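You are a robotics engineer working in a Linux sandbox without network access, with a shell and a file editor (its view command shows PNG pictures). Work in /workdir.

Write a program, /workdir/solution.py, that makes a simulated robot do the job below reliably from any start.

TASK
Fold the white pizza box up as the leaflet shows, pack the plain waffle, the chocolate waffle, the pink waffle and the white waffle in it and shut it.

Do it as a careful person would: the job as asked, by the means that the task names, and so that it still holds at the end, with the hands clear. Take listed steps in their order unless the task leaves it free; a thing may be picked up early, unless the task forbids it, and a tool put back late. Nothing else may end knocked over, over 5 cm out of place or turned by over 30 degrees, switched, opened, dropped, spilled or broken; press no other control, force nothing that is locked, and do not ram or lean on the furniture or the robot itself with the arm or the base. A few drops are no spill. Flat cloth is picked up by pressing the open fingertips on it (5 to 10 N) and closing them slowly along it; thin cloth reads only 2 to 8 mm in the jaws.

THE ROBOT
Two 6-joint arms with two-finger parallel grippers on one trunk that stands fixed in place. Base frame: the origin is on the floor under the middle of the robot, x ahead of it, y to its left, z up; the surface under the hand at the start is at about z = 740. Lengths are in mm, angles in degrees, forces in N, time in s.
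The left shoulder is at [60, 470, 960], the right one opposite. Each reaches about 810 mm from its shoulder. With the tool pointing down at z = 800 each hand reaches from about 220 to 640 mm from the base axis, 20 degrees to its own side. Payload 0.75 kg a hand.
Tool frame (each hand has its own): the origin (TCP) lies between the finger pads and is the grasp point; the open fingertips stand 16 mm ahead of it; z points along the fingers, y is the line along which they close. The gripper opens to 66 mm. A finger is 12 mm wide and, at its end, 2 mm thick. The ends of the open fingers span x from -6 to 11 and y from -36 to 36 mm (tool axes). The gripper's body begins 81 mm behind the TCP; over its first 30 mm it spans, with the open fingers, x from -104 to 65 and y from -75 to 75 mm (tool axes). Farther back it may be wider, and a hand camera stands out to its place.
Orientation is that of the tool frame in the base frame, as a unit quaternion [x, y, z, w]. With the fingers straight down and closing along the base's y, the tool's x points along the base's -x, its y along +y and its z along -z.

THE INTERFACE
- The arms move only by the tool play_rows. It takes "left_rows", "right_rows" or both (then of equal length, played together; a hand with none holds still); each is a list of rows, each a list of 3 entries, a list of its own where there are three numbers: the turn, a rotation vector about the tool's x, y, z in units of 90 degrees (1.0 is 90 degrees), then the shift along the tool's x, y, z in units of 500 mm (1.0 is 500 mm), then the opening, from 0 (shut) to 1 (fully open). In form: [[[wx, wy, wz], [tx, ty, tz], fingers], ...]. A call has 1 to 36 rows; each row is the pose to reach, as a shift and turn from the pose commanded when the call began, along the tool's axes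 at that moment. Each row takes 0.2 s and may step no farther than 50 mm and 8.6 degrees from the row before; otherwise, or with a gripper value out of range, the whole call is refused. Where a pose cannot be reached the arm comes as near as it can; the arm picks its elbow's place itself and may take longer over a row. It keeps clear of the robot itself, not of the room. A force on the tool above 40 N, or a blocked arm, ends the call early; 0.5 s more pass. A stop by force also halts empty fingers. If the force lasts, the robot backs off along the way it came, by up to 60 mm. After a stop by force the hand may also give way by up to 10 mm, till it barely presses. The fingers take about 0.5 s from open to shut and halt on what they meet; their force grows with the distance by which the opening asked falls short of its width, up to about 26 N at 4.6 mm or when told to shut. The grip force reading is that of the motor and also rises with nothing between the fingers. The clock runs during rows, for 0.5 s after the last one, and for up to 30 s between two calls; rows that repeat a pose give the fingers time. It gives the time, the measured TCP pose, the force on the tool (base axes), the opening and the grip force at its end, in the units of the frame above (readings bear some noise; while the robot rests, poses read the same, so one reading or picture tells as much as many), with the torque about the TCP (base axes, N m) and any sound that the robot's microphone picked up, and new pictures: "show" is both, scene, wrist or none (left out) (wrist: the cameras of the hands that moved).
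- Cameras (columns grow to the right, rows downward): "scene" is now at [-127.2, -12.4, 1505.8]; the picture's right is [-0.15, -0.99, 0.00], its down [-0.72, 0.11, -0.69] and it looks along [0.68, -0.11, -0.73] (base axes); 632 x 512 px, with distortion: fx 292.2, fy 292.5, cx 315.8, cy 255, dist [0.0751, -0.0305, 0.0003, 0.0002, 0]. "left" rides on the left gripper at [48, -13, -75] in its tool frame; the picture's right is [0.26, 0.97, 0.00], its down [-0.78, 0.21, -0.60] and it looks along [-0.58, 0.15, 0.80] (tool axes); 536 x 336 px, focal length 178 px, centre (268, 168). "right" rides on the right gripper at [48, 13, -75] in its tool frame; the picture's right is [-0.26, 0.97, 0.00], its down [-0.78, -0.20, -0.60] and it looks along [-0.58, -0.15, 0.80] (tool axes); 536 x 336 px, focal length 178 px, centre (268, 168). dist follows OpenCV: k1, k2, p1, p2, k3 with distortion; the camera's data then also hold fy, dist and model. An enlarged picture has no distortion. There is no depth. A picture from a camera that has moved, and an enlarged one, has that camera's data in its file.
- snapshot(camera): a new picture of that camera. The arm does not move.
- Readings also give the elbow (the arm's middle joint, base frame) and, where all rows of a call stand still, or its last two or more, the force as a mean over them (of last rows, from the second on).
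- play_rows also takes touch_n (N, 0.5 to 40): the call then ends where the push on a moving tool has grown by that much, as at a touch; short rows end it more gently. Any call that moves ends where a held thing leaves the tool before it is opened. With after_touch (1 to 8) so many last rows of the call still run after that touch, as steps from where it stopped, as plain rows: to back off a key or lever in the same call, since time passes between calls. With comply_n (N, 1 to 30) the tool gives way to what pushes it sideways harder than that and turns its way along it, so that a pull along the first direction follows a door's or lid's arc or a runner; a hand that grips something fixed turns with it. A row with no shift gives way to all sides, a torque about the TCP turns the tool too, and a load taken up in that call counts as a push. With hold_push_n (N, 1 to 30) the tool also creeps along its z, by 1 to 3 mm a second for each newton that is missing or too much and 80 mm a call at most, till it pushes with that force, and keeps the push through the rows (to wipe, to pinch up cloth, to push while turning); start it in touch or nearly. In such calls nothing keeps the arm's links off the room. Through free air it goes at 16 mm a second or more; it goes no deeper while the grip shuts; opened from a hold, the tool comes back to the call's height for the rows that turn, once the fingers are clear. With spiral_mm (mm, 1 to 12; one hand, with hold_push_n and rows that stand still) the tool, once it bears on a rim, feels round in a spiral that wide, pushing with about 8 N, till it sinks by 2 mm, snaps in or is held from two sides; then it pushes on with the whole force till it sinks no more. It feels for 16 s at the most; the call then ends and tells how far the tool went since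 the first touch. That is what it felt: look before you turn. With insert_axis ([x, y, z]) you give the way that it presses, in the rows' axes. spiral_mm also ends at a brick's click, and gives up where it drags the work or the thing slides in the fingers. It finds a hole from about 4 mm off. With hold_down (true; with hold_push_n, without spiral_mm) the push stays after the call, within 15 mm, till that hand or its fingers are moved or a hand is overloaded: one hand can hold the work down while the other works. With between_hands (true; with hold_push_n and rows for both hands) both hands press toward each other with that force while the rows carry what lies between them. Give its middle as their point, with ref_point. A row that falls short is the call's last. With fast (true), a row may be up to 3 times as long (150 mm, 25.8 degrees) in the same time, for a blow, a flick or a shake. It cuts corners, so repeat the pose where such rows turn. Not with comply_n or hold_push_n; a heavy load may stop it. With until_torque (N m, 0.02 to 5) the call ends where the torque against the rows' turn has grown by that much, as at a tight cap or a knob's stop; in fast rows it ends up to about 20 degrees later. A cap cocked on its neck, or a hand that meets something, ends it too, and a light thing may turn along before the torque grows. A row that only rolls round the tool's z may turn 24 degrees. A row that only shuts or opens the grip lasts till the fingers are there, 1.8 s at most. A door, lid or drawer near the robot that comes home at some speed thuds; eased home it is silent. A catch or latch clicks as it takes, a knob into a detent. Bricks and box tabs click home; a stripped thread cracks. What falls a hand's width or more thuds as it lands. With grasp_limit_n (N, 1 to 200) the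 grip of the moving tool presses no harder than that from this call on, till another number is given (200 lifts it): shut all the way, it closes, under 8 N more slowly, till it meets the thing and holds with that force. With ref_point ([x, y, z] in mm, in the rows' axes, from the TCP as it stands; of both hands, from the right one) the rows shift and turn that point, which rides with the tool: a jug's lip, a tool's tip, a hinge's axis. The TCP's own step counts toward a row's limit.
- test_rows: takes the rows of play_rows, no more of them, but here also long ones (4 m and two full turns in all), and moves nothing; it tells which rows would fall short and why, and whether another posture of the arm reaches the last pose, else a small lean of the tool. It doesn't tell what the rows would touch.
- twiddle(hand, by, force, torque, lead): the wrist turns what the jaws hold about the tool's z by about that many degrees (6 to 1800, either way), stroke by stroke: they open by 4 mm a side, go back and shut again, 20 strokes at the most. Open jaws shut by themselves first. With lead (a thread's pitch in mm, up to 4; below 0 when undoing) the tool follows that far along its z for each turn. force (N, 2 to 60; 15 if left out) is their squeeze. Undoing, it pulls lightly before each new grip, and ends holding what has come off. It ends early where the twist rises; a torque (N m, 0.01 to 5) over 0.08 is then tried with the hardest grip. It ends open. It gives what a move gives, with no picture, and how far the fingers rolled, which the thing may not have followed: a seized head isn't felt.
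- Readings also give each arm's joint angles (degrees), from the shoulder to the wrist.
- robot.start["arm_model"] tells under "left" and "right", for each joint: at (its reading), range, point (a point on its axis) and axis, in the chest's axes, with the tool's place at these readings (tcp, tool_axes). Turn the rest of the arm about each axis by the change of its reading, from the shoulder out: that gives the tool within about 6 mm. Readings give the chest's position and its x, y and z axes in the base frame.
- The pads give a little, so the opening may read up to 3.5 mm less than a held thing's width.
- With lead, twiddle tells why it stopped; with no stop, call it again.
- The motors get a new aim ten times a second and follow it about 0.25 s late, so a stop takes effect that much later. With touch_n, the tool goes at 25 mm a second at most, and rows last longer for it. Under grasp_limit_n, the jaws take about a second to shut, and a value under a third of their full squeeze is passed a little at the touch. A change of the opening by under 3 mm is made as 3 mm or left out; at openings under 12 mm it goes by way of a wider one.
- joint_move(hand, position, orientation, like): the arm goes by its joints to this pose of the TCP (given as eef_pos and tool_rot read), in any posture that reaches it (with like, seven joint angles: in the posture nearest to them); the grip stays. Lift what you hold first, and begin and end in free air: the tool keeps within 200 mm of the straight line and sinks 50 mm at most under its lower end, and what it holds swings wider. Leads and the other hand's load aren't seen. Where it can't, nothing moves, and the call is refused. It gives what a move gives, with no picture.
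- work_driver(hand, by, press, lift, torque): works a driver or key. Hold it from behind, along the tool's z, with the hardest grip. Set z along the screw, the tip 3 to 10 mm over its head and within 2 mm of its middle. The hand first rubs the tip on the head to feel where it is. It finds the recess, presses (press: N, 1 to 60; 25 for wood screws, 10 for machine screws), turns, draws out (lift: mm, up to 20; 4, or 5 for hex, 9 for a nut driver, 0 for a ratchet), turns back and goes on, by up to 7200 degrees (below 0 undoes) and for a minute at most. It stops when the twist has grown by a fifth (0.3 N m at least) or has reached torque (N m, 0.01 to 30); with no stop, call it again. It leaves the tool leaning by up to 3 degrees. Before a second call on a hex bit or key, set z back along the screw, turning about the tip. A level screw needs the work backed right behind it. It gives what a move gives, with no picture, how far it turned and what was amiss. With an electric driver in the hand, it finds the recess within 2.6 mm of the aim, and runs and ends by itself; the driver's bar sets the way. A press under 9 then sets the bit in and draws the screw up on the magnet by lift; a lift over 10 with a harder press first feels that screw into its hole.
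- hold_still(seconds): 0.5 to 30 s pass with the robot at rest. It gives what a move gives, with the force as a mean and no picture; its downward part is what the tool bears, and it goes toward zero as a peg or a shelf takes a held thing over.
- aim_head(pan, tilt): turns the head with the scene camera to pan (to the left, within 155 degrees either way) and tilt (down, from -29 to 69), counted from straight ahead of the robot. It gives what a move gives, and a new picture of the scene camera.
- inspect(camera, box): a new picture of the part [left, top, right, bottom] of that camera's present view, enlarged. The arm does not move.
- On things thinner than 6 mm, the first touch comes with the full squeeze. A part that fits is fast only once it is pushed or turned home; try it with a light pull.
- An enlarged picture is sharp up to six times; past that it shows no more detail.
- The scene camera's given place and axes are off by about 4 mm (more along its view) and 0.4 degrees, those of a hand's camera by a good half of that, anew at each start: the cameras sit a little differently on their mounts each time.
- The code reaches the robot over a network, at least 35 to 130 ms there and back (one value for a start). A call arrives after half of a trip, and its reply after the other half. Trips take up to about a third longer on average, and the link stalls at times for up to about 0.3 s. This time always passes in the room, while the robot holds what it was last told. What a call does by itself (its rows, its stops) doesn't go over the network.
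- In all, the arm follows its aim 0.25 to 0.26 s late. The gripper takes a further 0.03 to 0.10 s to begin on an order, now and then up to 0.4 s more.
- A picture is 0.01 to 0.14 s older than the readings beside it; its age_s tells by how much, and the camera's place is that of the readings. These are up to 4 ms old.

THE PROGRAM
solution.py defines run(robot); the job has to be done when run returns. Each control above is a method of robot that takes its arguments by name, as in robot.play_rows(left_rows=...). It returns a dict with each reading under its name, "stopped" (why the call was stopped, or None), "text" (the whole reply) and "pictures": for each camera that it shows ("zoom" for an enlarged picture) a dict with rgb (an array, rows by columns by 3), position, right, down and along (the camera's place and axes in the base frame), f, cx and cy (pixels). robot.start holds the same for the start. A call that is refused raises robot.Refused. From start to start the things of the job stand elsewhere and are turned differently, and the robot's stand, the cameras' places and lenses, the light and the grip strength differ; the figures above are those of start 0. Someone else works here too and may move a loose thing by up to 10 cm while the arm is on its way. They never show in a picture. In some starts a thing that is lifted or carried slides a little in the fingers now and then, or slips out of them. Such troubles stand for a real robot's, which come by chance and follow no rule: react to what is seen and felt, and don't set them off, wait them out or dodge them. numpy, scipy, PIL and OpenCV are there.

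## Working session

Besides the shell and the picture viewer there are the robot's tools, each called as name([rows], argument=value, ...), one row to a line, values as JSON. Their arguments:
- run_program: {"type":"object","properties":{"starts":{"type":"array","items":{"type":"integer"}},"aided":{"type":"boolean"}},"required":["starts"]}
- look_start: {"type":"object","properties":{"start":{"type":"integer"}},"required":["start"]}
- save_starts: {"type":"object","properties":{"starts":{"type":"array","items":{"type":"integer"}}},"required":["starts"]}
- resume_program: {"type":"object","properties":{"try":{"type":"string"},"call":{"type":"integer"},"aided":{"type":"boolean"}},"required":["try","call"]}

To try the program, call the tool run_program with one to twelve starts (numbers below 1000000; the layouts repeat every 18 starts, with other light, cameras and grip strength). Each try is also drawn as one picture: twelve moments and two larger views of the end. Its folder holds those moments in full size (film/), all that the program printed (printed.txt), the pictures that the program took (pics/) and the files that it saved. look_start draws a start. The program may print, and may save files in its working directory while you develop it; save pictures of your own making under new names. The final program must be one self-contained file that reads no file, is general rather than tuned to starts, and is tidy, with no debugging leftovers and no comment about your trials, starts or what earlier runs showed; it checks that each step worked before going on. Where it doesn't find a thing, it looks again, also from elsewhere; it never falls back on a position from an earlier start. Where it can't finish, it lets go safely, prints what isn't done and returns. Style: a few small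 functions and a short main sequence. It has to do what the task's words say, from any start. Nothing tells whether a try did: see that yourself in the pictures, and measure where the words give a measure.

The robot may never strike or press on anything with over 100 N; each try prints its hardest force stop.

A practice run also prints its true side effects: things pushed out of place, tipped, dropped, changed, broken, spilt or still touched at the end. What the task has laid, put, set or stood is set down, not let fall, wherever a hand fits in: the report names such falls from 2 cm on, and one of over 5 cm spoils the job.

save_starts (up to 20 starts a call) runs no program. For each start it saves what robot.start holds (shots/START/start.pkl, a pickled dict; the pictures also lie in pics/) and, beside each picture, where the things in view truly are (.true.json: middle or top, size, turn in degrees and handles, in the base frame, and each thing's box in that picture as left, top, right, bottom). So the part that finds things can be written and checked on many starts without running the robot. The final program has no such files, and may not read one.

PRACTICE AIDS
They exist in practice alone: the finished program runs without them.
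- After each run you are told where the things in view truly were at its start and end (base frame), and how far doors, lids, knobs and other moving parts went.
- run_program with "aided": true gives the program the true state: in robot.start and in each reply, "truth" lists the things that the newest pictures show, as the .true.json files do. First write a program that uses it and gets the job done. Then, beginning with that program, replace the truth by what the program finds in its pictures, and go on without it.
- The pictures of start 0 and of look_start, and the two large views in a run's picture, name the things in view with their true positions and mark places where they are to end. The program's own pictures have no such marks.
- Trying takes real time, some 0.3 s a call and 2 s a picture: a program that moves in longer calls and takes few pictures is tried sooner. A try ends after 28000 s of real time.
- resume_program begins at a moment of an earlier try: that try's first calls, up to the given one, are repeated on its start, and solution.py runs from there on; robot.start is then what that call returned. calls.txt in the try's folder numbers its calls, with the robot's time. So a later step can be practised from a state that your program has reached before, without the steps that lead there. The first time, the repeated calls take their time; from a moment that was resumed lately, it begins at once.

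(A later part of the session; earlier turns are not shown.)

```bash
cd /workdir; cat src/09*.py src/10*.py
```

```text
# ---------------------------------------------------------------- folding a panel

# A panel's length; where along its crease it may be pinched, and where pushed; the angles that it is carried through
# and the fingertip's distance from the crease at each; how stiff it is; how long it is held; the least it must keep.
Fold = namedtuple("Fold", "length grips places angles radii strength dwell enough")
FOLDS = {
    "side": Fold(50.5, (0, 30, -30, 55, -55), (45, -45), (5, 9, 48, 90, 150), (59, 46, 42, 41, 38), 1, 10, 77),
    "ear": Fold(None, (), (0,), (-70, -38, 90, 155), (49, 49, 45, 44), 0.4, 0.5, 75),
    "front": Fold(55, (), (0, 30, -30), (5, 9, 48, 86), (72, 48, 44, 42), 1.4, 3, None),
    "liner": Fold(48, (0,), (), (), (), None, None, None),
    "wing": Fold(42, (0, 15, -15), (0, 20, -20), (5, 9, 48, 90, 170), (51, 37, 33, 32, 32), 1, 2, 86),
    "flap": Fold(41, (0, 15, -15), (0, 20, -20), (5, 9, 48, 90, 122), (50, 36, 32, 32, 31), 1, 2, 56),
}
FLOOR_SPOTS = [(0, 30, 0), (0, -30, 0), (0, 62, 0), (0, -62, 0), (40, 50, 0), (-40, 50, 0), (40, -50, 0), (-40, -50, 0)]
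LID_SPOTS = [(0, 200, 0), (0, 170, 0), (30, 200, 0), (-30, 200, 0)]
# the hand's tilt, with its outer finger just clear of the table; its grip; its push inward, which keeps that finger on the edge
PINCHES = [(-2.4, 15, 5), (-2.4, 17, 8), (-2.7, 13, 6)]


def fold_of(name):
    return FOLDS[name.split()[-1]]


def pinching(box, name, along, lean, finger, tilt, inset, width, clear=0):
    """The pose of a hand whose inner fingertip stands just inside a panel's crease."""
    crease, out, _ = box.crease(name, along)
    R = turn(np.cross(out, UP), tilt) @ turn(out, lean) @ attitude(-UP, finger * out)
    return crease - inset * out + (CARD / 2 + clear + droop(R)) * UP - R @ fingertip(-finger, width), R


def plan_pinch(rig, box, name, tried=0):
    """The cost, the arm and its stance for a pinch; after misses other places along the crease are preferred."""
    fold, card, wide = fold_of(name), box.rims(), min(fold_of(name).length + 17, OPEN)

    def cost(arm, along, lean, finger):
        poses = [(*pinching(box, name, along, lean, finger, tilt, 5, wide), wide) for tilt in (-3, 15, 30, 38, 46)]
        rank = (fold.grips.index(along) - tried // 2) % len(fold.grips)
        return abs(lean - (0, 10, -10, 0)[tried // 3]) + 3 * rank + awkwardness(arm, poses, card, room=25)
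    return cheapest((cost(*choice), *choice) for choice in product(rig.arms, fold.grips, range(-30, 31, 5), (-1, 1)))


def pinch_up(rig, box, name, tried):
    """One fingertip pins the card just inside a flat panel's crease, the other meets the panel's edge and takes it up.

    Tells whether the edge stayed on the finger to the end.
    """
    arm, *stance = feasible(plan_pinch(rig, box, name, tried))
    level, squeeze, shove = PINCHES[tried % 3]
    if box.folds[name] > 5 and tried % 4 < 3:
        level = -1
    length, inward = fold_of(name).length, -shove * box.crease(name)[1]
    wide = min(length + 17, OPEN)
    inset = wide - length - 5.5
    hand = lambda tilt, width, clear=0: pinching(box, name, *stance, tilt, inset, width, clear)
    come_down(rig, arm, *hand(level, wide), wide)
    press(rig, arm, 24)
    down = arm.aim[3]
    rig.move(arm, (*hand(level, length + inset - 3), length + inset - 3, down + inward))
    rig.grip(arm, 0, squeeze)
    if arm.width < length - 2:
        raise Trouble("the finger has missed the edge")
    push = lambda tilt: down * np.interp(tilt, (25, 46), (1, 0.6)) + inward * np.interp(tilt, (8, 20), (1, 0))
    tilts = np.r_[level + 2, level + 5, np.linspace(7, np.clip(51 - box.folds[name], 36, 46), 9)]
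    with suppress(Slip):
        rig.move(arm, *[(*hand(tilt, arm.width - tilt / 10), 0, push(tilt)) for tilt in tilts], pace=45)
    (p, R), held = arm.pose(), length - 9 < arm.width < length + 5
    rig.move(arm, (p, R, arm.width + 1, FREE), (p + 4 * UP,), (p + 10 * UP, R, wide), hand(0, wide, 14), pace=12, grasp_limit_n=200)
    rise(rig, arm)
    return held


def lift(rig, box, name, least=15):
    """Breaks a flat panel's crease, so that a finger gets under it."""
    held = []

    def act(tried):
        to_station(rig, box, name)
        held.append(pinch_up(rig, box.for_work_on(name), name, tried))
    achieve(rig, box, f"get the {name} off the table", lambda: box.folds[name] > (6 if any(held) else least), act,
            [{name: angle} for angle in range(0, 44, 4)], 10)


def plan_sweep(rig, box, name):
    """The cost of sweeping a panel round, the arm for it with its steps, and the other hand's pose."""
    fold, box = fold_of(name), box.for_work_on(name)
    spots = box.point(LID_SPOTS, "lid") if PANELS[name][0] == "lid" else box.point(FLOOR_SPOTS)
    first = max(fold.angles[0], box.folds[name] - 34) if "ear" in name else fold.angles[0]
    course = np.r_[first, np.linspace(first + 4, fold.angles[-1], int((fold.angles[-1] - first) / 8) + 1)]
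    reach = np.interp(course, fold.angles, fold.radii)
    climb = np.interp(course, (-5, 60), (-7, 8)) * ("ear" in name)    # rubbing upward keeps an ear's corner off the floor
    shove = np.interp(course, (5, 9, 45, 85), (0, 5, 5, 0)) * ("ear" not in name)    # keeps the edge from sliding down the finger

    def option(arm, along):
        crease, out, up = box.crease(name, along)
        spokes = [c * out + s * up for c, s in zip(*polar(course))]
        fronts = [c * up - s * out for c, s in zip(*polar(course))]
        points = [crease + r * spoke - 3.5 * front + z * UP for r, spoke, front, z in zip(reach, spokes, fronts, climb)]
        level = lambda v: unit(v * (1, 1, 0) + 1e-3 * out)
        behind = [[10 * level(-front), level(spoke) * np.interp(angle, (30, 90), (25, 0)) * ("ear" in name)]
                  for angle, spoke, front in zip(course, spokes, fronts)]
        cost, poses = approach(arm, box, points, behind)
        if cost > 200:
            return (cost,)
        more, pinning = pin(rig.other(arm), box, spots, bulk_along(arm, poses))
        pushes = np.array(fronts) * (fold.strength * (1.3 * np.maximum(course, 0) + 29) / reach)[:, None] - np.outer(shove, out)
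        return cost + more + 3 * fold.places.index(along), arm, [(*pose, 0, push) for pose, push in zip(poses, pushes)], pinning
    return cheapest(option(*choice) for choice in product(rig.arms, fold.places))


def sweep(rig, box, name):
    """One hand pins the box, the other comes from behind a panel and carries it well past its place."""
    arm, path, pinning = feasible(plan_sweep(rig, box, name))
    other = rig.other(arm)
    come_down(rig, other, *pinning, 0)
    press(rig, other, 20)
    come_down(rig, arm, *path[0][:2], 0)
    rig.move(arm, path[1], (), pace=4)
    carry(rig, {arm: path[1:]})
    rig.call("hold_still", seconds=fold_of(name).dwell)
    rig.move(arm, *[(p, R, 0, FREE) for p, R, *_ in path[-2:len(path) // 3:-2]], pace=12)
    rise(rig, arm)
    rise(rig, other)


def outcomes(name):
    """How a panel may stand after a sweep, which also bends back the ears that hang on it."""
    ears = riders(name)[1:]
    return [{name: angle} | dict.fromkeys(ears, -bent) for angle in range(-48 * ("ear" in name), 120, 4)
            for bent in range(0, 1 + 48 * bool(ears and angle > 50), 12)]


def fold_in(rig, box, name):
    def act(tried):
        if tried and "ear" not in name:
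            with suppress(Trouble):
                lift(rig, box, name, 13 + 3 * tried)
        to_station(rig, box, name)
        sweep(rig, box, name)
    achieve(rig, box, f"fold the {name}", lambda: box.folds[name] > fold_of(name).enough, act, outcomes(name))


# ---------------------------------------------------------------- the front wall

# steps; y and z of the inner fingertip; the hand's lean and opening; its push, and the slope of the liner that takes it
ROLL = course_of([(0, -189, 5, 34, 0, 0, 20), (2, -177, 7, 35, 0, 0, 20), (5, -165, 26, 40, 0, 0.7, 40),
                  (8, -148, 45, 38, 0, 1.2, 65), (11, -127, 61, 36, 0, 1.7, 90), (14, -105, 70, 35, 0, 2.2, 115),
                  (17, -84, 73, 34, 0, 2.7, 135), (21, -80, 73, 36, 66, 3, 135), (24, -78, 73, 50, 60, 3, 135),
                  (27, -70, 72, 48, 44, 3.5, 140), (30, -59, 68, 43, 40, 4.5, 160), (33, -52, 58, 31, 40, 6, 180),
                  (36, -50, 48, 20, 37, 6.5, 185), (39, -52, 38, 10, 33, 6.5, 185), (42, -55, 28, 3, 29, 7, 175),
                  (45, -59, 20, 0, 24, 7, 165), (48, -62, 13, 0, 20, 4, 160), (54, -72, 12, 0, 8.5, 0, 160)])
LOOSE = [{"front": front, "ledge": ledge, "liner": liner} for front in range(0, 70, 4) for ledge, liner in
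         [(0, 0), (0, 10)] + [(10, liner) for liner in range(10, 76, 8)] + [(30, 60), (30, 68), (50, 56), (50, 64)]]


def plan_ridge(arm, box, along, other):
    """The cost and the pose of pressing on the front wall, with the fingers' end level and as far as may be across it."""
    card, ridge = box.rims(), box.point((along, -76, 56.5))
    poses = [tip_at(ridge, leaning(*each)) for each in product(range(0, 360, 6), range(14, 51, 6), (-90, 90))]
    return cheapest((awkwardness(arm, [(p, R), (p + 45 * UP, R)], card, other, 36) + 40 * abs(R[:, 0] @ box.way(X)) + 20 * abs(R[2, 1]), (p, R))
                    for p, R in poses)


def plan_roll(rig, box):
    """The cost of rolling the front wall, the arm for it with its steps, and the other hand's pose on the ridge."""
    def steps(along, aside, finger):
        for y, z, lean, width, push, slope in ROLL:
            R = turn(box.way(Y), aside) @ turn(box.way(X), lean) @ attitude(-UP, finger * box.way(Y))
            tip = box.point((along, y, max(z, CARD + droop(R))))
            yield tip - R @ fingertip(finger, width), R, width, push * box.way(vec(0, *polar(slope)[::-1]))

    def option(along):
        cost, arm, *stance = cheapest((abs(aside) + awkwardness(arm, list(steps(along, aside, finger))[::3]), arm, aside, finger)
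                                      for arm, aside, finger in product(rig.arms, range(-30, 31, 10), (-1, 1)))
        if cost > 200:
            return (cost,)
        path = list(steps(along, *stance))
        more, pressing = plan_ridge(rig.other(arm), box.folded(**LOCKED), -85 * np.sign(along), bulk_along(arm, path[-1:]))
        return cost + more, arm, path, pressing
    return cheapest(map(option, (-22, 22)))


def roll_over(rig, box, arm, path):
    """One finger carries the liner up and over, the other stands the front wall up from outside; they end pinching both."""
    other = rig.other(arm)
    pinning, = feasible(pin(other, box, box.point([(0, 20, 0), (0, 40, 0), (0, 60, 0)]), bulk_along(arm, path)))
    come_down(rig, other, *pinning, 0)
    press(rig, other, 20)
    pinned = other.aim
    come_down(rig, arm, *path[0][:3])
    carry(rig, {arm: path[:-6]}, 8)
    try:
        rig.move(arm, *path[-6:], (None, None, 0), (), pace=12, grasp_limit_n=200)
    except Slip:
        regain(rig, {arm: [path[-1], (None, None, 0), ()], other: [pinned]})
    for _ in range(9):
        if arm.width > 11:    # the liner rubs on the ears, and gives a little with each new grip
            eased = arm.aim[0] + 3 * UP * (arm.lag()[2] < -1)
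            regain(rig, {arm: [(eased, None, arm.width + 3), (None, None, 0), (), (), ()], other: [pinned]})
    if not 5 < arm.width < 12.5:
        raise Trouble("the front wall has not rolled over")
    rise(rig, other)


def click_tabs(rig, box, arm, p, R):
    """The other hand presses on the ridge of the pinched wall, and the pinch is eased until the tabs find their slots."""
    other, inward = rig.other(arm), box.way(Y)
    rig.jump(other, other.above(*other.aim[:2], 30, 80), other.aim[1])
    come_down(rig, other, p + 10 * UP, R, 0, 40)
    for offset in (0.5, -2, 3, -1):
        ridge = p + inward * (offset + (arm.tip() - box.point((0, -76, 0))) @ inward)
        rig.move(other, (ridge + 10 * UP,), (ridge + 6 * UP,), (), pace=3)
        ridge += inward * (other.lag() @ inward)
        rig.move(other, (ridge + 6 * UP,), (ridge + 2 * UP,), pace=2)
        for force in (7, 14, 19, 24):
            rig.move(other, (ridge - force / 10 * UP, None, None, -force * UP), (), pace=2)
            for width in (11, 0) if force > 10 else ():
                if not rig.clicks:
                    rig.grip(arm, width)
            if rig.clicks or other.lag()[2] > 8:
                break
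        rig.move(other, (ridge, None, None, FREE), (ridge + 10 * UP,), pace=3)
        if rig.clicks:
            break
    rise(rig, other, 30)


def lock_front(rig, box):
    def ready():
        """Sides that lean out would hold the ears up in the liner's way."""
        return min(box.folds["left side"], box.folds["right side"]) > 82 and plan_roll(rig, box.folded(floor=0))[0] < 100

    def act(tried):
        rig.clicks, curl = 0, box.folds["front"] + box.folds["ledge"] + box.folds["liner"]
        if curl > 95 and box.folds["front"] < 30:
            return sweep(rig, box, "front")
        if curl < 55 and box.folds["front"] < 8:
            box.folds |= {"ledge": 0, "liner": 0}    # the liner's slope is hard to see, so only a pinch that holds counts
            lift(rig, box, "liner", 90)
        to_station(rig, box, "liner")
        with suppress(Trouble):
            achieve(rig, box, "square the sides", ready, lambda _: tow(rig, box, station(rig, box, "liner")), tries=2)
        flat = box.folded(floor=0)
        arm, path, pressing = feasible(plan_roll(rig, flat))
        roll_over(rig, flat, arm, path)
        if not rig.clicks:
            click_tabs(rig, flat, arm, *pressing)
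        rig.move(arm, (None, None, 30) if rig.clicks else (arm.aim[0] - 10 * flat.way(Y), None, OPEN), (), (), (), ())
        rise(rig, arm)
    achieve(rig, box, "lock the front wall", lambda: rig.clicks > 0 and box.locked(), act, [LOCKED] + LOOSE, 7)


# ---------------------------------------------------------------- raising and shutting the lid

# steps; back wall, lid; the fingertip's distance from the lid's crease
RAISE = course_of([(0, 14, 8, 118), (2, 25, 14, 118), (6, 42, 24, 118), (9, 60, 24, 90), (13, 88, 20, 70)])
LOWER = course_of([(0, 14, 0, 118), (3, 32, 0, 118), (6, 44, 24, 118), (9, 58, 26, 85), (12, 72, 28, 60), (15, 89, 35, 62),
                   (20, 90, 65, 62)])
# steps; lid, flap; the lean of the hand; its opening
TUCK = course_of([(0, 64, 45, 35, 38), (3, 66, 76, 35, 38), (9, 69, 108, 35, 38), (12, 73, 114, 35, 37), (18, 79, 110, 35, 36),
                  (21, 80, 70, 22, 44), (24, 85, 42, 14, 49), (27, 92, 22, 10, 52)])
AJAR = [{"back": back, "lid": lid} for back in range(0, 91, 6) for lid in range(0, 96, 8) if lid < back + 16]
SHUT = {"back": 88, "lid": 92, "flap": 88}


def hands_at(rig, box):
    """The arm on the side of the front wall, and the arm behind the lid."""
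    return rig.arms if box.way(Y)[1] < 0 else rig.arms[::-1]


def from_behind(arm, box, course):
    """The poses in which shut fingertips push the back wall and the lid through a course."""
    def poses(aside, roll):
        for back, lid, reach in course:
            c, s = polar(max(back + lid, 60))
            point = Box(box.pose, back=back, lid=lid).point((0, 277.2, -1.5), "lid") - (147.9 - reach) * box.way(vec(0, c, s))
            yield tip_at(point, turn(box.way(Y), aside) @ leaning(box.pose[2] - 90, 46, roll))
    return list(poses(*easiest(product(range(-30, 31, 10), (-90, 90)),
                               lambda *c: abs(c[0]) / 2 + awkwardness(arm, list(poses(*c))[::2]))))


def swing_up(rig, box):
    """One hand tips the tray by its front wall, so that the other gets under the lid and swings it up."""
    holder, arm = hands_at(rig, box)
    grip = lambda aside, finger: (box.point((0, -76, 40)), turn(box.way(Y), aside) @ attitude(-UP, finger * box.way(Y)))
    p, R = grip(*easiest(product(range(-30, 31, 10), (-1, 1)), lambda *c: abs(c[0]) + awkwardness(holder, [grip(*c)])))
    path = from_behind(arm, box, RAISE)
    come_down(rig, holder, p, R, 40)
    rig.grip(holder, 0)
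    if not 5 < holder.width < 12:
        raise Trouble("the front wall is not between the fingers")
    come_down(rig, arm, path[0][0] + 80 * box.way(Y), path[0][1], 0)
    edge, tilt = box.point((0, -80.5, 0)), turn(box.way(X), 17)
    rig.move(holder, (edge + tilt @ (p - edge) + 2 * UP, tilt @ R), (), pace=3)
    rig.move(arm, path[0], (), pace=12)
    rig.move(holder, (p, R, None, -4 * UP), (), pace=3)
    rig.move(arm, *path, pace=14)
    rig.move(arm, *path[:5:-1], (path[3][0] + 80 * box.way(Y),), pace=20)
    rise(rig, arm)
    rig.move(holder, (None, None, None, FREE))
    rig.grip(holder, 30)
    rise(rig, holder)


def raise_lid(rig, box):
    achieve(rig, box, "raise the back wall", lambda: box.folds["back"] > 22, lambda _: swing_up(rig, box), AJAR)


def tuck_lid(rig, box):
    """One hand lowers the lid and then backs the box, while the other tucks the flap in behind the front wall."""
    front, rear = hands_at(rig, box)

    def tucking(aside, finger):
        for lid, flap, lean, width in TUCK:
            stage = Box(box.pose, back=88, lid=lid, flap=flap)
            R = turn(box.way(Y), aside) @ turn(box.way(X), lean) @ attitude(-UP, -finger * box.way(Y))
            push = stage.way(UP, "flap") * 0.13 * max(flap - 60, 0) * (lean == 35)
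            yield stage.point((0, 302.2, -0.5), "flap") - R @ fingertip(finger, width), R, width, push
    stance = easiest(product(range(-30, 31, 10), (-1, 1)), lambda *c: abs(c[0]) + awkwardness(front, list(tucking(*c))[::3]))
    tuck = list(tucking(*stance))
    lower = from_behind(rear, box, LOWER[int(np.clip((box.folds["back"] - 18) / 6, 0, 2)):])
    come_down(rig, front, *tip_at(box.point((0, -76.5, 54.5)), tuck[0][1]), 0)
    press(rig, front, 5)
    come_down(rig, rear, lower[0][0] + 50 * box.way(Y), lower[0][1], 0, 80)
    rig.move(rear, lower[0], pace=14)
    carry(rig, {rear: [(*pose, 0, FREE) for pose in lower]}, 4)
    rig.move(front, (None, None, None, FREE), (front.aim[0] + box.way(vec(0, -40, 25)),),
             (tuck[0][0] + box.way(vec(0, -30, 15)), None, tuck[0][2]), tuck[0], pace=15)
    carry(rig, {front: tuck[:4]})
    stop, R = tip_at(box.point((0, 83, 38)), lower[-1][1])
    rig.move(rear, (tip_at(box.point((0, 45, 95)), R)[0], None, None, FREE), (stop + box.way(vec(0, 20, 35)),),
             (stop + 14 * box.way(Y),), (stop,), (), pace=10)
    carry(rig, {front: tuck[3:], rear: [(stop, R, 0, -box.way(Y) * (push @ box.way(Y))) for *_, push in tuck[3:]]})
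    rig.move(rear, (stop + 25 * box.way(Y), None, None, FREE))
    rise(rig, rear)
    rise(rig, front)


def shut(rig, box):
    def act(_):
        tuck_lid(rig, box)
        box.folds |= SHUT
    achieve(rig, box, "shut the lid", lambda: box.folds["back"] > 80 and box.folds["back"] + box.folds["lid"] > 177,
            act, [guess | {"flap": box.folds["flap"]} for guess in AJAR] + [SHUT])
```

```bash
cd /workdir; cat src/11*.py src/12*.py; cat dev/wrap.py; cat build.sh tr.sh ed.py
```

```text
# ---------------------------------------------------------------- finding and packing the waffles

WAFFLE = vec(76, 52, 21)
BOARD = TABLE + 10
KINDS = ("plain", "chocolate", "pink", "white")
BERTHS = [(44, 38), (-44, 38), (44, -26), (-44, -26)]


def grid_pattern(yaw, cell):
    """A waffle's top from above: its ribs count for it and its pockets against it."""
    span = np.arange(-46, 46 + cell / 2, cell)
    u, v, _ = np.moveaxis(np.stack(np.broadcast_arrays(span[:, None], span, 0), -1) @ turn(UP, yaw), -1, 0)
    top = (np.abs(u) < 37) & (np.abs(v) < 25)
    pattern = -np.clip(3 * np.minimum(np.cos(2 * np.pi * u / 14.3), np.cos(2 * np.pi * v / 15.8)) + 0.8, -1, 1)
    return ((pattern - pattern[top].mean()) * top).astype(np.float32)


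def kind_of(colour):
    red, green, blue = colour
    if red < 0.4:
        return "chocolate"
    return "plain" if blue < 0.6 * green else "pink" if green < 0.8 * red else "white"


def waffles_in(view, middle, reach, z, cell=2.0, yaws=np.arange(0, 180, 4)):
    """The waffles whose tops lie at height z within reach of a point: (match, pose, colour), the best first."""
    xs, ys = (np.arange(c - r - 46, c + r + 46 + cell / 2, cell) for c, r in zip(middle, reach))
    rgb = view.from_above(xs, ys, z).astype(np.float32)
    light = np.log(rgb.sum(2) + 20)
    light -= cv2.GaussianBlur(light, (0, 0), 7 / cell)
    light /= np.sqrt(cv2.GaussianBlur(light ** 2, (0, 0), 7 / cell) + 0.08 ** 2)
    patterns = [grid_pattern(yaw, cell) for yaw in yaws]
    scores = np.array([cv2.matchTemplate(light, each / np.abs(each).sum(), cv2.TM_CCORR) for each in patterns])
    best, half, found = scores.max(0), len(patterns[0]) // 2, []
    while len(found) < len(KINDS) and best.max() > 0.25:
        row, column = np.unravel_index(best.argmax(), best.shape)
        k = scores[:, row, column].argmax()
        ribs = rgb[row:row + 2 * half + 1, column:column + 2 * half + 1][patterns[k] > 0.3]
        found.append((best.max(), vec(xs[row + half], ys[column + half], yaws[k]), np.median(ribs, 0)))
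        cv2.circle(best, (int(column), int(row)), int(45 / cell), 0, -1)
    return found


def find_waffles(rig):
    """The poses of the waffles, in the order of the task."""
    park(rig)
    for viewpoint in [None] + VIEWPOINTS[::-1]:
        if viewpoint:
            rig.face(*viewpoint)
        view = rig.zoom([(x, y, BOARD) for x in (220, 820) for y in (-430, 30)], 0)
        found = [each for each in waffles_in(view, (520, -200), (300, 230), BOARD + 17) if each[0] > 0.55]
        if len(found) == len(KINDS):
            break
    return [pose for _, pose, _ in sorted(found, key=lambda each: KINDS.index(kind_of(each[2] / rig.white)))]


def sight_waffle(rig, arm, pose, tops, least):
    """The waffle's pose and the height of its top as the hand's camera sees them, or None if it is not there."""
    view, yaws = rig.glance(arm), pose[2] + np.arange(-8, 9)
    seen = [(*found[:2], top) for top in tops for found in waffles_in(view, pose[:2], (10, 10), top - 2.5, 1.0, yaws)[:1]]
    match, pose, top = max(seen, key=lambda each: each[0], default=(0, None, None))
    return (pose, top) if match > least else None


def over_waffle(pose, top, hand):
    """The pose in which a hand, turned so against the waffle, has its fingertips halfway down the waffle's sides."""
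    R = turn(UP, pose[2]) @ hand
    return vec(*pose[:2], top - 11) - R @ fingertip(), R


def plan_packing(arm, box, pose, berth):
    """The cost of packing a waffle, how the hand is to be turned against it, and the pose and the top that it is to get."""
    card, goal = box.rims(), box.point((*berth, CARD + WAFFLE[2] + 1.5))

    def cost(hand, flip):
        pick, put = over_waffle(pose, BOARD + WAFFLE[2], hand), over_waffle(vec(*goal[:2], box.pose[2] + flip), goal[2], hand)
        outward = max(0, -put[1][:, 2] @ box.way(Y) * np.sign(berth[1]))
        return (awkwardness(arm, [pick, (pick[0] + 35 * UP, pick[1])]) + awkwardness(arm, [put], card) + 200 * abs(hand[1, 2])
                + 50 * abs(hand[0, 2]) + 300 * outward + 10 * (pick[1][1, 0] > 0))
    hands = [turn(X, tilt) @ turn(Y, lean) @ attitude(-UP, finger * Y)
             for tilt, lean, finger in product(range(-16, 17, 4), range(-20, 21, 10), (-1, 1))]
    least, hand, flip = cheapest((cost(*choice), *choice) for choice in product(hands, (0, 180)))
    return least, hand, vec(*goal[:2], box.pose[2] + flip), goal[2]


def draw_nearer(rig, pose, depth):
    """Draws a waffle that lies too far off toward the arm, with the fingertips resting lightly on it."""
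    arm, top = rig.right, vec(*pose[:2], BOARD + WAFFLE[2])
    inward = unit((arm.shoulder - top) * (1, 1, 0))
    R = leaning(bearing(-inward), 42)
    p, _ = tip_at(top + 14 * inward + (droop(R) - depth) * UP, R)
    come_down(rig, arm, p, R, 0)
    rig.move(arm, (p + 10 * inward,), pace=3)
    rig.move(arm, (p + 110 * inward,), pace=8)
    rise(rig, arm)


def pack_one(rig, pose, hand, goal, top):
    """Carries a waffle to a berth in the box, with a grip too light to dent it."""
    arm = rig.right
    p, R = over_waffle(pose, BOARD + WAFFLE[2], hand)
    rig.jump(arm, arm.above(p, R, 90, 0), R)
    rig.move(arm, (None, None, OPEN), (p + 35 * UP,), (), (), pace=10)
    seen = sight_waffle(rig, arm, pose, (BOARD + WAFFLE[2], TABLE + WAFFLE[2]), 0.7)
    if seen is None:
        raise Trouble("the waffle is not where it was seen")
    p, R = over_waffle(*seen, hand)
    rig.move(arm, (p + 22 * UP, R), (p + 3 * UP,), pace=6)
    rig.move(arm, (p,), (), pace=2)
    rig.grip(arm, 0, 3)
    rig.call("hold_still", seconds=1)
    if not 36 < arm.width < 58:
        raise Trouble("the waffle is not between the fingers")
    put, level = over_waffle(goal, top, hand)
    rig.move(arm, (p + 6 * UP,), (arm.above(p, R, put[2] + 62 - p[2], 0),), (put + 62 * UP, level), (), pace=15)
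    seen = sight_waffle(rig, arm, goal, [top + 62], 0.45)
    if seen is not None:
        put[:2] -= (seen[0] - goal)[:2]
    rig.move(arm, (put + 62 * UP,), (put + 4 * UP,), pace=8)
    rig.move(arm, (put,), (), pace=2)
    rig.grip(arm, 58)
    rig.move(arm, (put + 15 * UP,), pace=5)
    rise(rig, arm)


def pack(rig, box):
    waffles, depths = [], cycle((3, 4.5, 6))

    def where(pose):
        return (box.frame()[0].T @ vec(*(pose - box.pose)[:2], 0))[:2]

    def outside():
        return [pose for pose in waffles if (np.abs(where(pose)) > (85, 60)).any()]

    def packed():
        waffles[:] = find_waffles(rig)
        return len(waffles) == len(KINDS) and not outside()

    def next_one(_):
        berth = max(BERTHS, key=lambda berth: min([60] + [np.linalg.norm(where(pose) - berth) + 10 for pose in waffles]))
        for pose in outside():
            cost, *plan = plan_packing(rig.right, box, pose, berth)
            if cost < 200:
                return pack_one(rig, pose, *plan)
        for pose in sorted(outside(), key=lambda pose: pose[0])[:1]:
            draw_nearer(rig, pose, next(depths))
    achieve(rig, box, "pack all the waffles", packed, next_one, tries=14)


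# ---------------------------------------------------------------- the job

def fold_tray(rig, box):
    """The sides, the four ears and the front wall."""
    hands = sorted(("left", "right"), key=lambda hand: plan_pinch(rig, box, f"{hand} side")[0]
                   + plan_sweep(rig, box, f"{hand} side")[0])
    for hand in hands:
        lift(rig, box, f"{hand} side")
        fold_in(rig, box, f"{hand} side")
    for hand, end in product(hands[::-1], ("front", "back")):
        fold_in(rig, box, f"{hand} {end} ear")
    lock_front(rig, box)


def fold_lid(rig, box):
    """The back wall with the lid, then the wings and the flap, whose creases are broken while the lid still lies flat."""
    far, near = ("right wing", "left wing") if lid_is_left(box) else ("left wing", "right wing")
    for name in near, far, "flap":
        lift(rig, box, name)
    raise_lid(rig, box)
    for name in near, far, "flap":
        fold_in(rig, box, name)


def turn_to_waffles(rig, box):
    """Stands the box beside the waffles with its lid away from them."""
    if not lid_is_left(box):
        for goal in vec(*box.pose, 0), vec(345, 110, 270, 0), vec(345, 70, 0, 0):
            bring(rig, box, goal)
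    bring(rig, box, vec(PACKING[0], max(PACKING[1], rig.clear + 95), 0, 0))


def run(robot):
    rig, undone = Rig(robot), ["folding the tray", "folding the lid", "packing the waffles", "shutting the box"]
    try:
        box = set_up(rig)
        rig.clear = max([pose[1] + 68 for pose in find_waffles(rig) if pose[0] < 570], default=-np.inf)
        fold_tray(rig, box)
        undone.pop(0)
        fold_lid(rig, box)
        undone.pop(0)
        turn_to_waffles(rig, box)
        pack(rig, box)
        undone.pop(0)
        shut(rig, box)
    except Trouble as trouble:
        let_go(rig)
        print(f"Stopped: {trouble}. Not done: {', '.join(undone)}.")


# ======== DEBUG WRAPPER
import pickle, sys, traceback, time
np.set_printoptions(precision=1, suppress=True, linewidth=220)
TR = open('trace.txt', 'w'); D = dict(calls=0, t=0, depth=0, stage=0, reply={}, skip=None, known={}); NUM = []
def say(*a, out=False):
    print(*a, file=TR, flush=True)
    if out: print(*a)
NAMES = {'front wall': 'front', 'wall top': 'ledge', 'inner wall': 'liner', 'back wall': 'back', 'right lid wing': 'right wing', 'left lid wing': 'left wing', 'lid flap': 'flap'}
def short(k): return ''.join(w[0] for w in k.split()) if ' ' in k else k
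def folded(folds, least=1.5): return ' '.join(f"{short(k)}={v:.0f}" for k, v in folds.items() if abs(v) > least)
def true_state(r):
    T = {t['name'].replace('white pizza box', '').strip(): t for t in r.get('truth', []) if 'pizza' in t['name']}
    return T.get(''), {NAMES.get(k, k): t['now'] for k, t in T.items() if 'now' in t}
_call = Rig.call
def _logged(self, control, **a):
    f = sys._getframe(1); who = []
    while f and len(who) < 2:
        if f.f_code.co_name not in ('play', 'move', 'jump', 'grip', 'zoom', 'glance', '<lambda>', 'w', 'face', '_logged'): who.append(f.f_code.co_name)
        f = f.f_back
    try: r = _call(self, control, **a)
    except Trouble as e:
        say('   REFUSED', control, who, e); raise
    D['calls'] += 1; D['reply'] = r; D['t'] = r.get('t', D['t']); D['who'] = who
    NUM.append((D['calls'], control, who, {m.name: (m.q, m.error.copy(), m.aim, m.told) for m in self.arms}, {k: v for k, v in r.items() if k not in ('pictures', 'text', 'truth')}))
    b, now = true_state(r) if r.get('pictures') else (None, {})
    changed = ' '.join(f'{short(k)}={v:.0f}' for k, v in now.items() if abs(D['known'].get(k, 0) - v) > 1.5); D['known'].update(now)
    moved = [m for m in self.arms if m.name + '_rows' in a or a.get('hand') == m.name]
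    say(f"      #{D['calls']} {D['t']:.0f}s {control[:5]} {'<'.join(who)}", *[f"{m.name[0].upper()} tip{m.tip()} F{m.force.round()} w{m.width}" for m in moved], 'TRUE ' + changed if changed else '')
    if r.get('stopped'): say(f"   STOP #{D['calls']} {who}", r['stopped'][:110])
    for line in r.get('text', '').split('\n'):
        if 'heard' in line or 'out of reach' in line: say(f"   TEXT #{D['calls']} {who}", line[:200])
    return r
Rig.call = _logged
_feasible = feasible
def feasible(o):
    say('    cost', sys._getframe(1).f_code.co_name, sys._getframe(2).f_code.co_name, round(min(o[0], 999)), [c.name if isinstance(c, Arm) else c if np.isscalar(c) else '.' for c in o[1:]])
    return _feasible(o)
_sighting = sighting
def sighting(rig, box, guesses, shift, yaw):
    seen, share = _sighting(rig, box, guesses, shift, yaw); b, now = true_state(D['reply'])
    off = folded({k: seen.folds[k] - v for k, v in now.items() if k in seen.folds}, 4)
    if b: off = f"{vec(*(seen.pose[:2] - b['centre'][:2]), wrap(seen.pose[2] - b['yaw']))} {off}"
    say(f"  LOOK #{D['calls']} {'wide ' if shift > 50 else ''}{share:.2f} {seen.pose} {folded(seen.folds)} | off {off}")
    return seen, share
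_let_go = let_go
def let_go(rig):
    e = sys.exc_info()[1]
    if e: say('  TROUBLE', type(e).__name__, str(e)[:120], '@', '>'.join(f.name for f in traceback.extract_tb(e.__traceback__)[1:] if f.name not in ('<lambda>', 'w'))[:90])
    _let_go(rig)
def mark(r): return (round(float(r.get('t', D['t'])), 2), [round(float(v), 2) for v in r['pictures']['zoom']['position']] if 'zoom' in r.get('pictures', {}) else None)
def save(rig, box):
    pickle.dump(dict(pose=box.pose, folds=box.folds, rig={k: getattr(rig, k) for k in ('head_error', 'white', 'clicks', 'ceiling')}, mark=mark(D['reply']),
                     scene={k: v for k, v in rig.scene.__dict__.items() if k not in ('rgb', 'light', 'paleness')},
                     arms=[(a.error, a.told, a.aim, a.mount, a.q, a.width) for a in rig.arms], calls=D['calls'], waffles=D.get('waffles')), open(f"st{D['calls']}.pkl", 'wb'))
_achieve = achieve
def achieve(rig, box, goal, done, act, guesses=(), tries=4):
    n = [0]
    def w(tried):
        n[0] += 1; save(rig, box)
        say(f"STAGE {D['depth']}_{tried} call {D['calls']} t={D['t']:.0f} {goal}")
        if STOP_AT and STOP_AT in goal: raise SystemExit
        act(tried)
    D['depth'] += 1
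    try: _achieve(rig, box, goal, done, w, guesses, tries)
    finally:
        D['depth'] -= 1
        if n[0] > 1: D.setdefault('retries', []).append(f"{' '.join(goal.replace('the ', '').split()[:4])} x{n[0]}")
_find = find_waffles
def find_waffles(rig):
    if D['skip']: D['skip'] = None; return D['waffles']
    found = _find(rig); D.setdefault('waffles', found); say('  WAFFLES', found); return found
_sight = sight_waffle
def sight_waffle(rig, arm, pose, tops, least):
    seen = _sight(rig, arm, pose, tops, least); say('    sight', seen and (seen[0] - pose, seen[1])); return seen
_set_up, _run = set_up, run
def set_up(rig):
    S = D['skip']
    if not S: return _set_up(rig)
    rig.__dict__.update(S['rig']); rig.scene.__dict__.update(S['scene']); D['calls'] = S['calls']; D['waffles'] = S['waffles']
    for a, s in zip(rig.arms, S['arms']): a.error, a.told, a.aim, a.mount, a.q, a.width = s
    return Box(S['pose'], **S['folds'] | {k: 90 for k in PANELS if 'ear' in k and rig.clicks})
def run(robot):
    stand = robot
    if 'scene' not in robot.start['pictures']:
        import glob
        D['reply'] = robot.start
        m = mark(robot.start); q0 = Arm.__new__(Arm); J = np.r_[robot.start['left_joint angles'], robot.start['right_joint angles']][[0, 1, 3, 4, 5, 6, 7, 8, 10, 11, 12, 13]]
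        far = lambda S: 0.1 * min(abs(S['mark'][0] - m[0]), 1) + (10 * np.abs(np.subtract(S['mark'][1], m[1])).max() if m[1] and S['mark'][1] else 0) + np.abs(np.r_[S['arms'][0][4], S['arms'][1][4]] - J).max()
        D['skip'] = min((S for S in (pickle.load(open(f, 'rb')) for f in sorted(glob.glob('/workdir/runs/*/st[0-9]*.pkl'))[::-1] if '_' not in f.split('/')[-1]) if 'mark' in S), key=far)
        print('resumed', m, D['skip']['mark'], D['skip']['calls'], round(far(D['skip']), 1))
        assert far(D['skip']) < 1.5
        class Stand:
            start = pickle.load(open('/workdir/shots/16/start.pkl', 'rb'))
            def __getattr__(self, k): return getattr(robot, k)
        stand = Stand()
    try: _run(stand)
    except SystemExit: pass
    finally:
        pickle.dump(NUM, open('num.pkl', 'wb')); say(f"END t={D['t']:.0f} calls={D['calls']} retries={D.get('retries')}", out=True)
#!/bin/bash
# ./build.sh final | ./build.sh [goal text to stop at [extra dev file]] ; resume_program at any STAGE call finds its saved state by itself
cd /workdir
if [ "$1" = final ]; then cat src/*.py > solution.py; else
(cat src/*.py; echo; echo "STOP_AT = '$1'"; cat dev/wrap.py; [ -n "$2" ] && cat dev/$2.py) > solution.py; fi
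python3 -m py_compile solution.py; date
#!/bin/bash
grep -v "^      #" /workdir/runs/$1/trace.txt | cut -c1-${2:-190}
def sub(f, a, b):
    f = '/workdir/src/' + next(x for x in sorted(__import__('os').listdir('/workdir/src')) if x.startswith(f)) if f[0].isdigit() else f
    s = open(f).read(); assert s.count(a) == 1, (f, s.count(a), a); open(f, 'w').write(s.replace(a, b))
def fn(f, name, text):
    """replace a top-level function"""
    import re
    f = '/workdir/src/' + next(x for x in sorted(__import__('os').listdir('/workdir/src')) if x.startswith(f))
    s = open(f).read(); a = s.index(f'\ndef {name}(') + 1
    m = re.search(r'\n\n\n(?=\S)', s[a:]); b = a + m.start() + 1 if m else len(s)
    open(f, 'w').write(s[:a] + text.strip('\n') + '\n' + s[b:])
```

```bash
cd /workdir; ./tr.sh 070_start62 170 | tail -22; cat looks.py; cat t4.py; cat t2.py
```

```text
  LOOK #679 0.80 [367.6 -62.  360.2] front=90 ledge=80 liner=100 back=28 flap=70 rs=89 rfe=88 rbe=85 rw=103 ls=89 lfe=88 lbe=85 lw=97 | off [3.6 1.  0.2] 
  WAFFLES [array([412., -26.,   0.]), array([320., -24.,   0.]), array([406., -88.,   0.]), array([ 580., -302.,   92.])]
STAGE 1_3 call 680 t=1334 pack all the waffles
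    sight (array([-5.,  2., -1.]), np.float64(771.0))
    sight (array([-1.,  0.,  0.]), np.float64(827.5))
  LOOK #696 0.76 [367.4 -63.4 360.5] front=90 ledge=80 liner=100 back=28 flap=70 rs=89 rfe=88 rbe=85 rw=103 ls=89 lfe=88 lbe=84 lw=97 | off [ 3.4  0.6 -0.5] 
  WAFFLES [array([412., -26.,   0.]), array([320., -26.,   0.]), array([406., -88.,   0.]), array([320., -90.,   0.])]
STAGE 1_0 call 697 t=1365 shut the lid
    cost easiest tuck_lid 0 [0, -1]
    cost easiest from_behind 0 [0, -90]
   STOP #723 ['carry', 'tuck_lid'] stopped in row 3 (right hand): the held thing left the tool; the commanded pose is now the measured one
   STOP #724 ['carry', 'tuck_lid'] stopped in row 1 (right hand): the held thing left the tool; the commanded pose is now the measured one
  TROUBLE Slip stopped in row 1 (right hand): the held thing left the tool; the commanded pose is now the measured one @ act>tuck_lid>carry>play>check
  LOOK #735 0.54 [363.4 -49.8 360.5] front=90 ledge=80 liner=100 back=93 lid=92 flap=88 rs=89 rfe=88 rbe=86 rw=103 ls=89 lfe=88 lbe=86 lw=87 | off [ 2.4 35.2 -0.5] 
  LOOK #736 0.53 [363.3 -49.5 360.5] front=90 ledge=80 liner=100 back=94 lid=92 flap=88 rs=89 rfe=88 rbe=86 rw=103 ls=89 lfe=88 lbe=86 lw=87 | off [ 2.3 35.5 -0.5] 
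  LOOK #738 wide 0.48 [365.4 -49.6 360.3] front=90 ledge=80 liner=100 back=93 lid=40 flap=80 rs=89 rfe=88 rbe=86 rw=103 ls=89 lfe=88 lbe=85 lw=97 | off [ 4.4 35.4 -0.7] 
  LOOK #739 0.55 [363.4 -49.5 360.5] front=90 ledge=80 liner=100 back=94 lid=92 flap=88 rs=89 rfe=88 rbe=86 rw=103 ls=89 lfe=88 lbe=86 lw=87 | off [ 2.4 35.5 -0.5] 
  LOOK #741 wide 0.46 [ 368.5 -165.3  363.1] front=90 ledge=80 liner=100 back=73 lid=80 flap=73 rs=89 rfe=88 rbe=71 rw=115 ls=89 lfe=88 lbe=67 lw=90 | off [  7.5 -80.3   
  LOOK #742 0.32 [ 367.5 -162.5  362.3] front=90 ledge=80 liner=100 back=77 lid=64 flap=77 rs=89 rfe=88 rbe=73 rw=115 ls=89 lfe=88 lbe=71 lw=80 | off [  6.5 -77.5   1.3] 
  LOOK #744 wide 0.39 [334.2 -94.2 360.5] floor=28 front=90 ledge=80 liner=100 back=56 lid=64 flap=64 rs=89 rfe=88 rbe=85 rw=103 ls=89 lfe=88 lbe=84 lw=101 | off [-26.8  
  LOOK #745 0.33 [335.  -97.7 361.1] floor=55 front=90 ledge=80 liner=100 back=77 lid=72 flap=82 rs=89 rfe=88 rbe=85 rw=103 ls=89 lfe=88 lbe=84 lw=105 | off [-26.  -12.7 
END t=1470 calls=745 retries=['get right side off x2', 'get left side off x2', 'fold right front ear x2', 'get liner off table x2', 'get right wing off x2', 'get left win
"""Offline replay of sightings: python3 looks.py run..."""
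import sys, pickle, re, json, glob, time, numpy as np
from PIL import Image
exec(''.join(open(f).read() for f in sorted(glob.glob('/workdir/src/*.py'))))
np.set_printoptions(precision=1, suppress=True, linewidth=200)
short = lambda k: ''.join(w[0] for w in k.split()) if ' ' in k else k
LONG = {short(k): k for k in PANELS}
def folded(f): return ' '.join(f"{short(k)}={v:.0f}" for k, v in f.items() if abs(v) > 1.5)
def picture(f):
    j = json.load(open(f[:-3] + 'json')); j['rgb'] = np.array(Image.open(f).convert('RGB')); return j
def dataset(run):
    d = f'/workdir/runs/{run}/'; S = pickle.load(open(sorted(glob.glob(d + 'st*.pkl'))[0], 'rb'))
    NUM = pickle.load(open(d + 'num.pkl', 'rb')); zooms = dict(zip([n[0] for n in NUM if n[1] == 'inspect'], sorted(glob.glob(d + 'pics/*_zoom.png'), key=lambda f: int(f.split('/')[-1][:-9]))))
    scenes = dict(zip([n[0] for n in NUM if n[1] == 'aim_head'], sorted(glob.glob(d + 'pics/*_scene.png'))[1:]))
    goal, out, skip = '', [], False
    for l in open(d + 'trace.txt'):
        m = re.match(r'STAGE \S+ call \d+ t=\d+ (.*)', l)
        if m: goal, skip = m.group(1), False
        m = re.match(r'  LOOK #(\d+) (wide )?(\S+) \[(.*?)\] (.*)\| off (.*)', l)
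        if m and not skip:
            k = int(m.group(1)); axes = View(picture(scenes[max(c for c in scenes if c < k)])).axes
            view = View(picture(zooms[k])).nudged((S['rig']['head_error'] @ axes.T).ravel())
            folds = {LONG[a]: float(b) for a, b in (x.split('=') for x in m.group(5).split())}
            out.append(dict(call=k, goal=goal, view=view, old=Box(vec(*map(float, m.group(4).split())), **folds), share=float(m.group(3)), off=m.group(6), file=zooms[k])); skip = bool(goal)
    return out
def overlay(view, box, name):
    im = np.ascontiguousarray(cv2.resize(view.rgb, None, fx=2, fy=2)); _, _, at, across = outline(view, box)
    for p, c in zip(at, contrast(view, at, across, 2)): cv2.circle(im, (int(2 * p[0] + .5), int(2 * p[1] + .5)), 1, (0, 255, 0) if c > .5 else (255, 0, 0), -1)
    Image.fromarray(im).save(name)
def guesses_for(goal):
    m = re.match(r'get the (.*) off', goal)
    if m: return [{m.group(1): a} for a in range(0, 40, 4)]
    m = re.match(r'fold the (.*)', goal)
    if m: return outcomes(m.group(1))
    return [LOCKED] + LOOSE if 'front wall' in goal else AJAR if 'back wall' in goal else AJAR + [{"back": 88, "lid": 92, "flap": 88}] if 'shut' in goal else ()
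class Fake:
    def __init__(s, v): s.v = v
    def zoom(s, *a): return s.v
def replay(run, first=0, quiet=False):
    rng = np.random.default_rng(0); box = None; out = []
    for d in dataset(run)[first:]:
        t = time.process_time(); prior = Box(d['old'].pose + rng.uniform(-1, 1, 3) * (6, 6, 2), **(box or d['old']).folds)
        box, share = sighting(Fake(d['view']), prior, guesses_for(d['goal']), 16, 6); out.append((d, box))
        diff = {k: v for k, v in box.folds.items() if abs(v - d['old'].folds[k]) > 4}
        if diff or share < .7 or not quiet: print(d['call'], d['goal'][:22], f"{d['share']:.2f}->{share:.2f}", box.pose - d['old'].pose, ' '.join(f"{short(k)}:{d['old'].folds[k]:.0f}>{v:.0f}" for k, v in diff.items()), d['off'].split(']')[-1], f'{time.process_time() - t:.1f}s')
    return out
if __name__ == '__main__' and sys.argv[0].endswith('looks.py'):
    for run in sys.argv[1:]: print('==', run); replay(run, quiet=True)
import sys; runs=sys.argv[1:]; sys.argv=['x']; exec(open('looks.py').read())
for run in runs:
    ds=dataset(run); k0=[i for i,d in enumerate(ds) if d['old'].locked()][0]; rng=np.random.default_rng(0); box=ds[k0]["old"].folded(**LOCKED,lid=0); out=[]
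    for d in ds[k0+1:]:
        if 'shut' in d['goal'] or 'lock' in d['goal'] or d['share']<.3: continue
        news={k:v for k,v in d['old'].folds.items() if ('wing' in k or k in ('flap','back')) and (abs(v-box.folds[k])>25 or (abs(box.folds[k])<4 and v>8))}
        prior = Box(d['old'].pose + rng.uniform(-1, 1, 3) * (6, 6, 2), **box.folds|news)
        box, share = sighting(Fake(d['view']), prior, (), 16, 6)
        diff = {k: v for k, v in box.folds.items() if abs(v - d['old'].folds[k]) > 6 and k not in LOCKED}
        out.append(share)
        if diff or share<.7 or np.abs(box.pose - d['old'].pose).max()>2: print('  ',d['call'], d['goal'][:22], f"{d['share']:.2f}->{share:.2f}", box.pose - d['old'].pose, ' '.join(f"{short(k)}:{d['old'].folds[k]:.0f}>{v:.0f}" for k, v in diff.items()), d['off'])
    print(run,np.round(out,2).tolist())
import sys; sys.argv=['x']; exec(open('looks.py').read())
import os
SHUT={"back": 88, "lid": 92, "flap": 88}
def padded(v,n=150):
    v=copy.copy(v)
    for k in ('light','paleness'): setattr(v,k,np.pad(getattr(v,k),n,mode='edge'))
    v.rgb=np.pad(v.rgb,((n,n),(n,n),(0,0)),mode='edge'); v.centre=v.centre+n; v.size=v.size+2*n; return v
for r in sorted(glob.glob('runs/0[56][789]_start*')):
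    if os.path.exists(r+'/trace.txt') and 'shut the lid' in open(r+'/trace.txt').read():
        ds=dataset(r[5:]); k=[i for i,d in enumerate(ds) if 'shut' in d['goal']][0]
        prior=ds[k-1]['old'].folded(**LOCKED)
        for d,name in ((ds[k],'shut'),(ds[k-1],'open')):
            s,sh=sighting(Fake(padded(d['view'])),prior.folded(**SHUT),AJAR+[SHUT],16,6)
            print(r[5:],name,round(sh,2),s.pose-prior.pose,folded({k:s.folds[k] for k in ('back','lid','flap')}),end=' | ')
        print()
```

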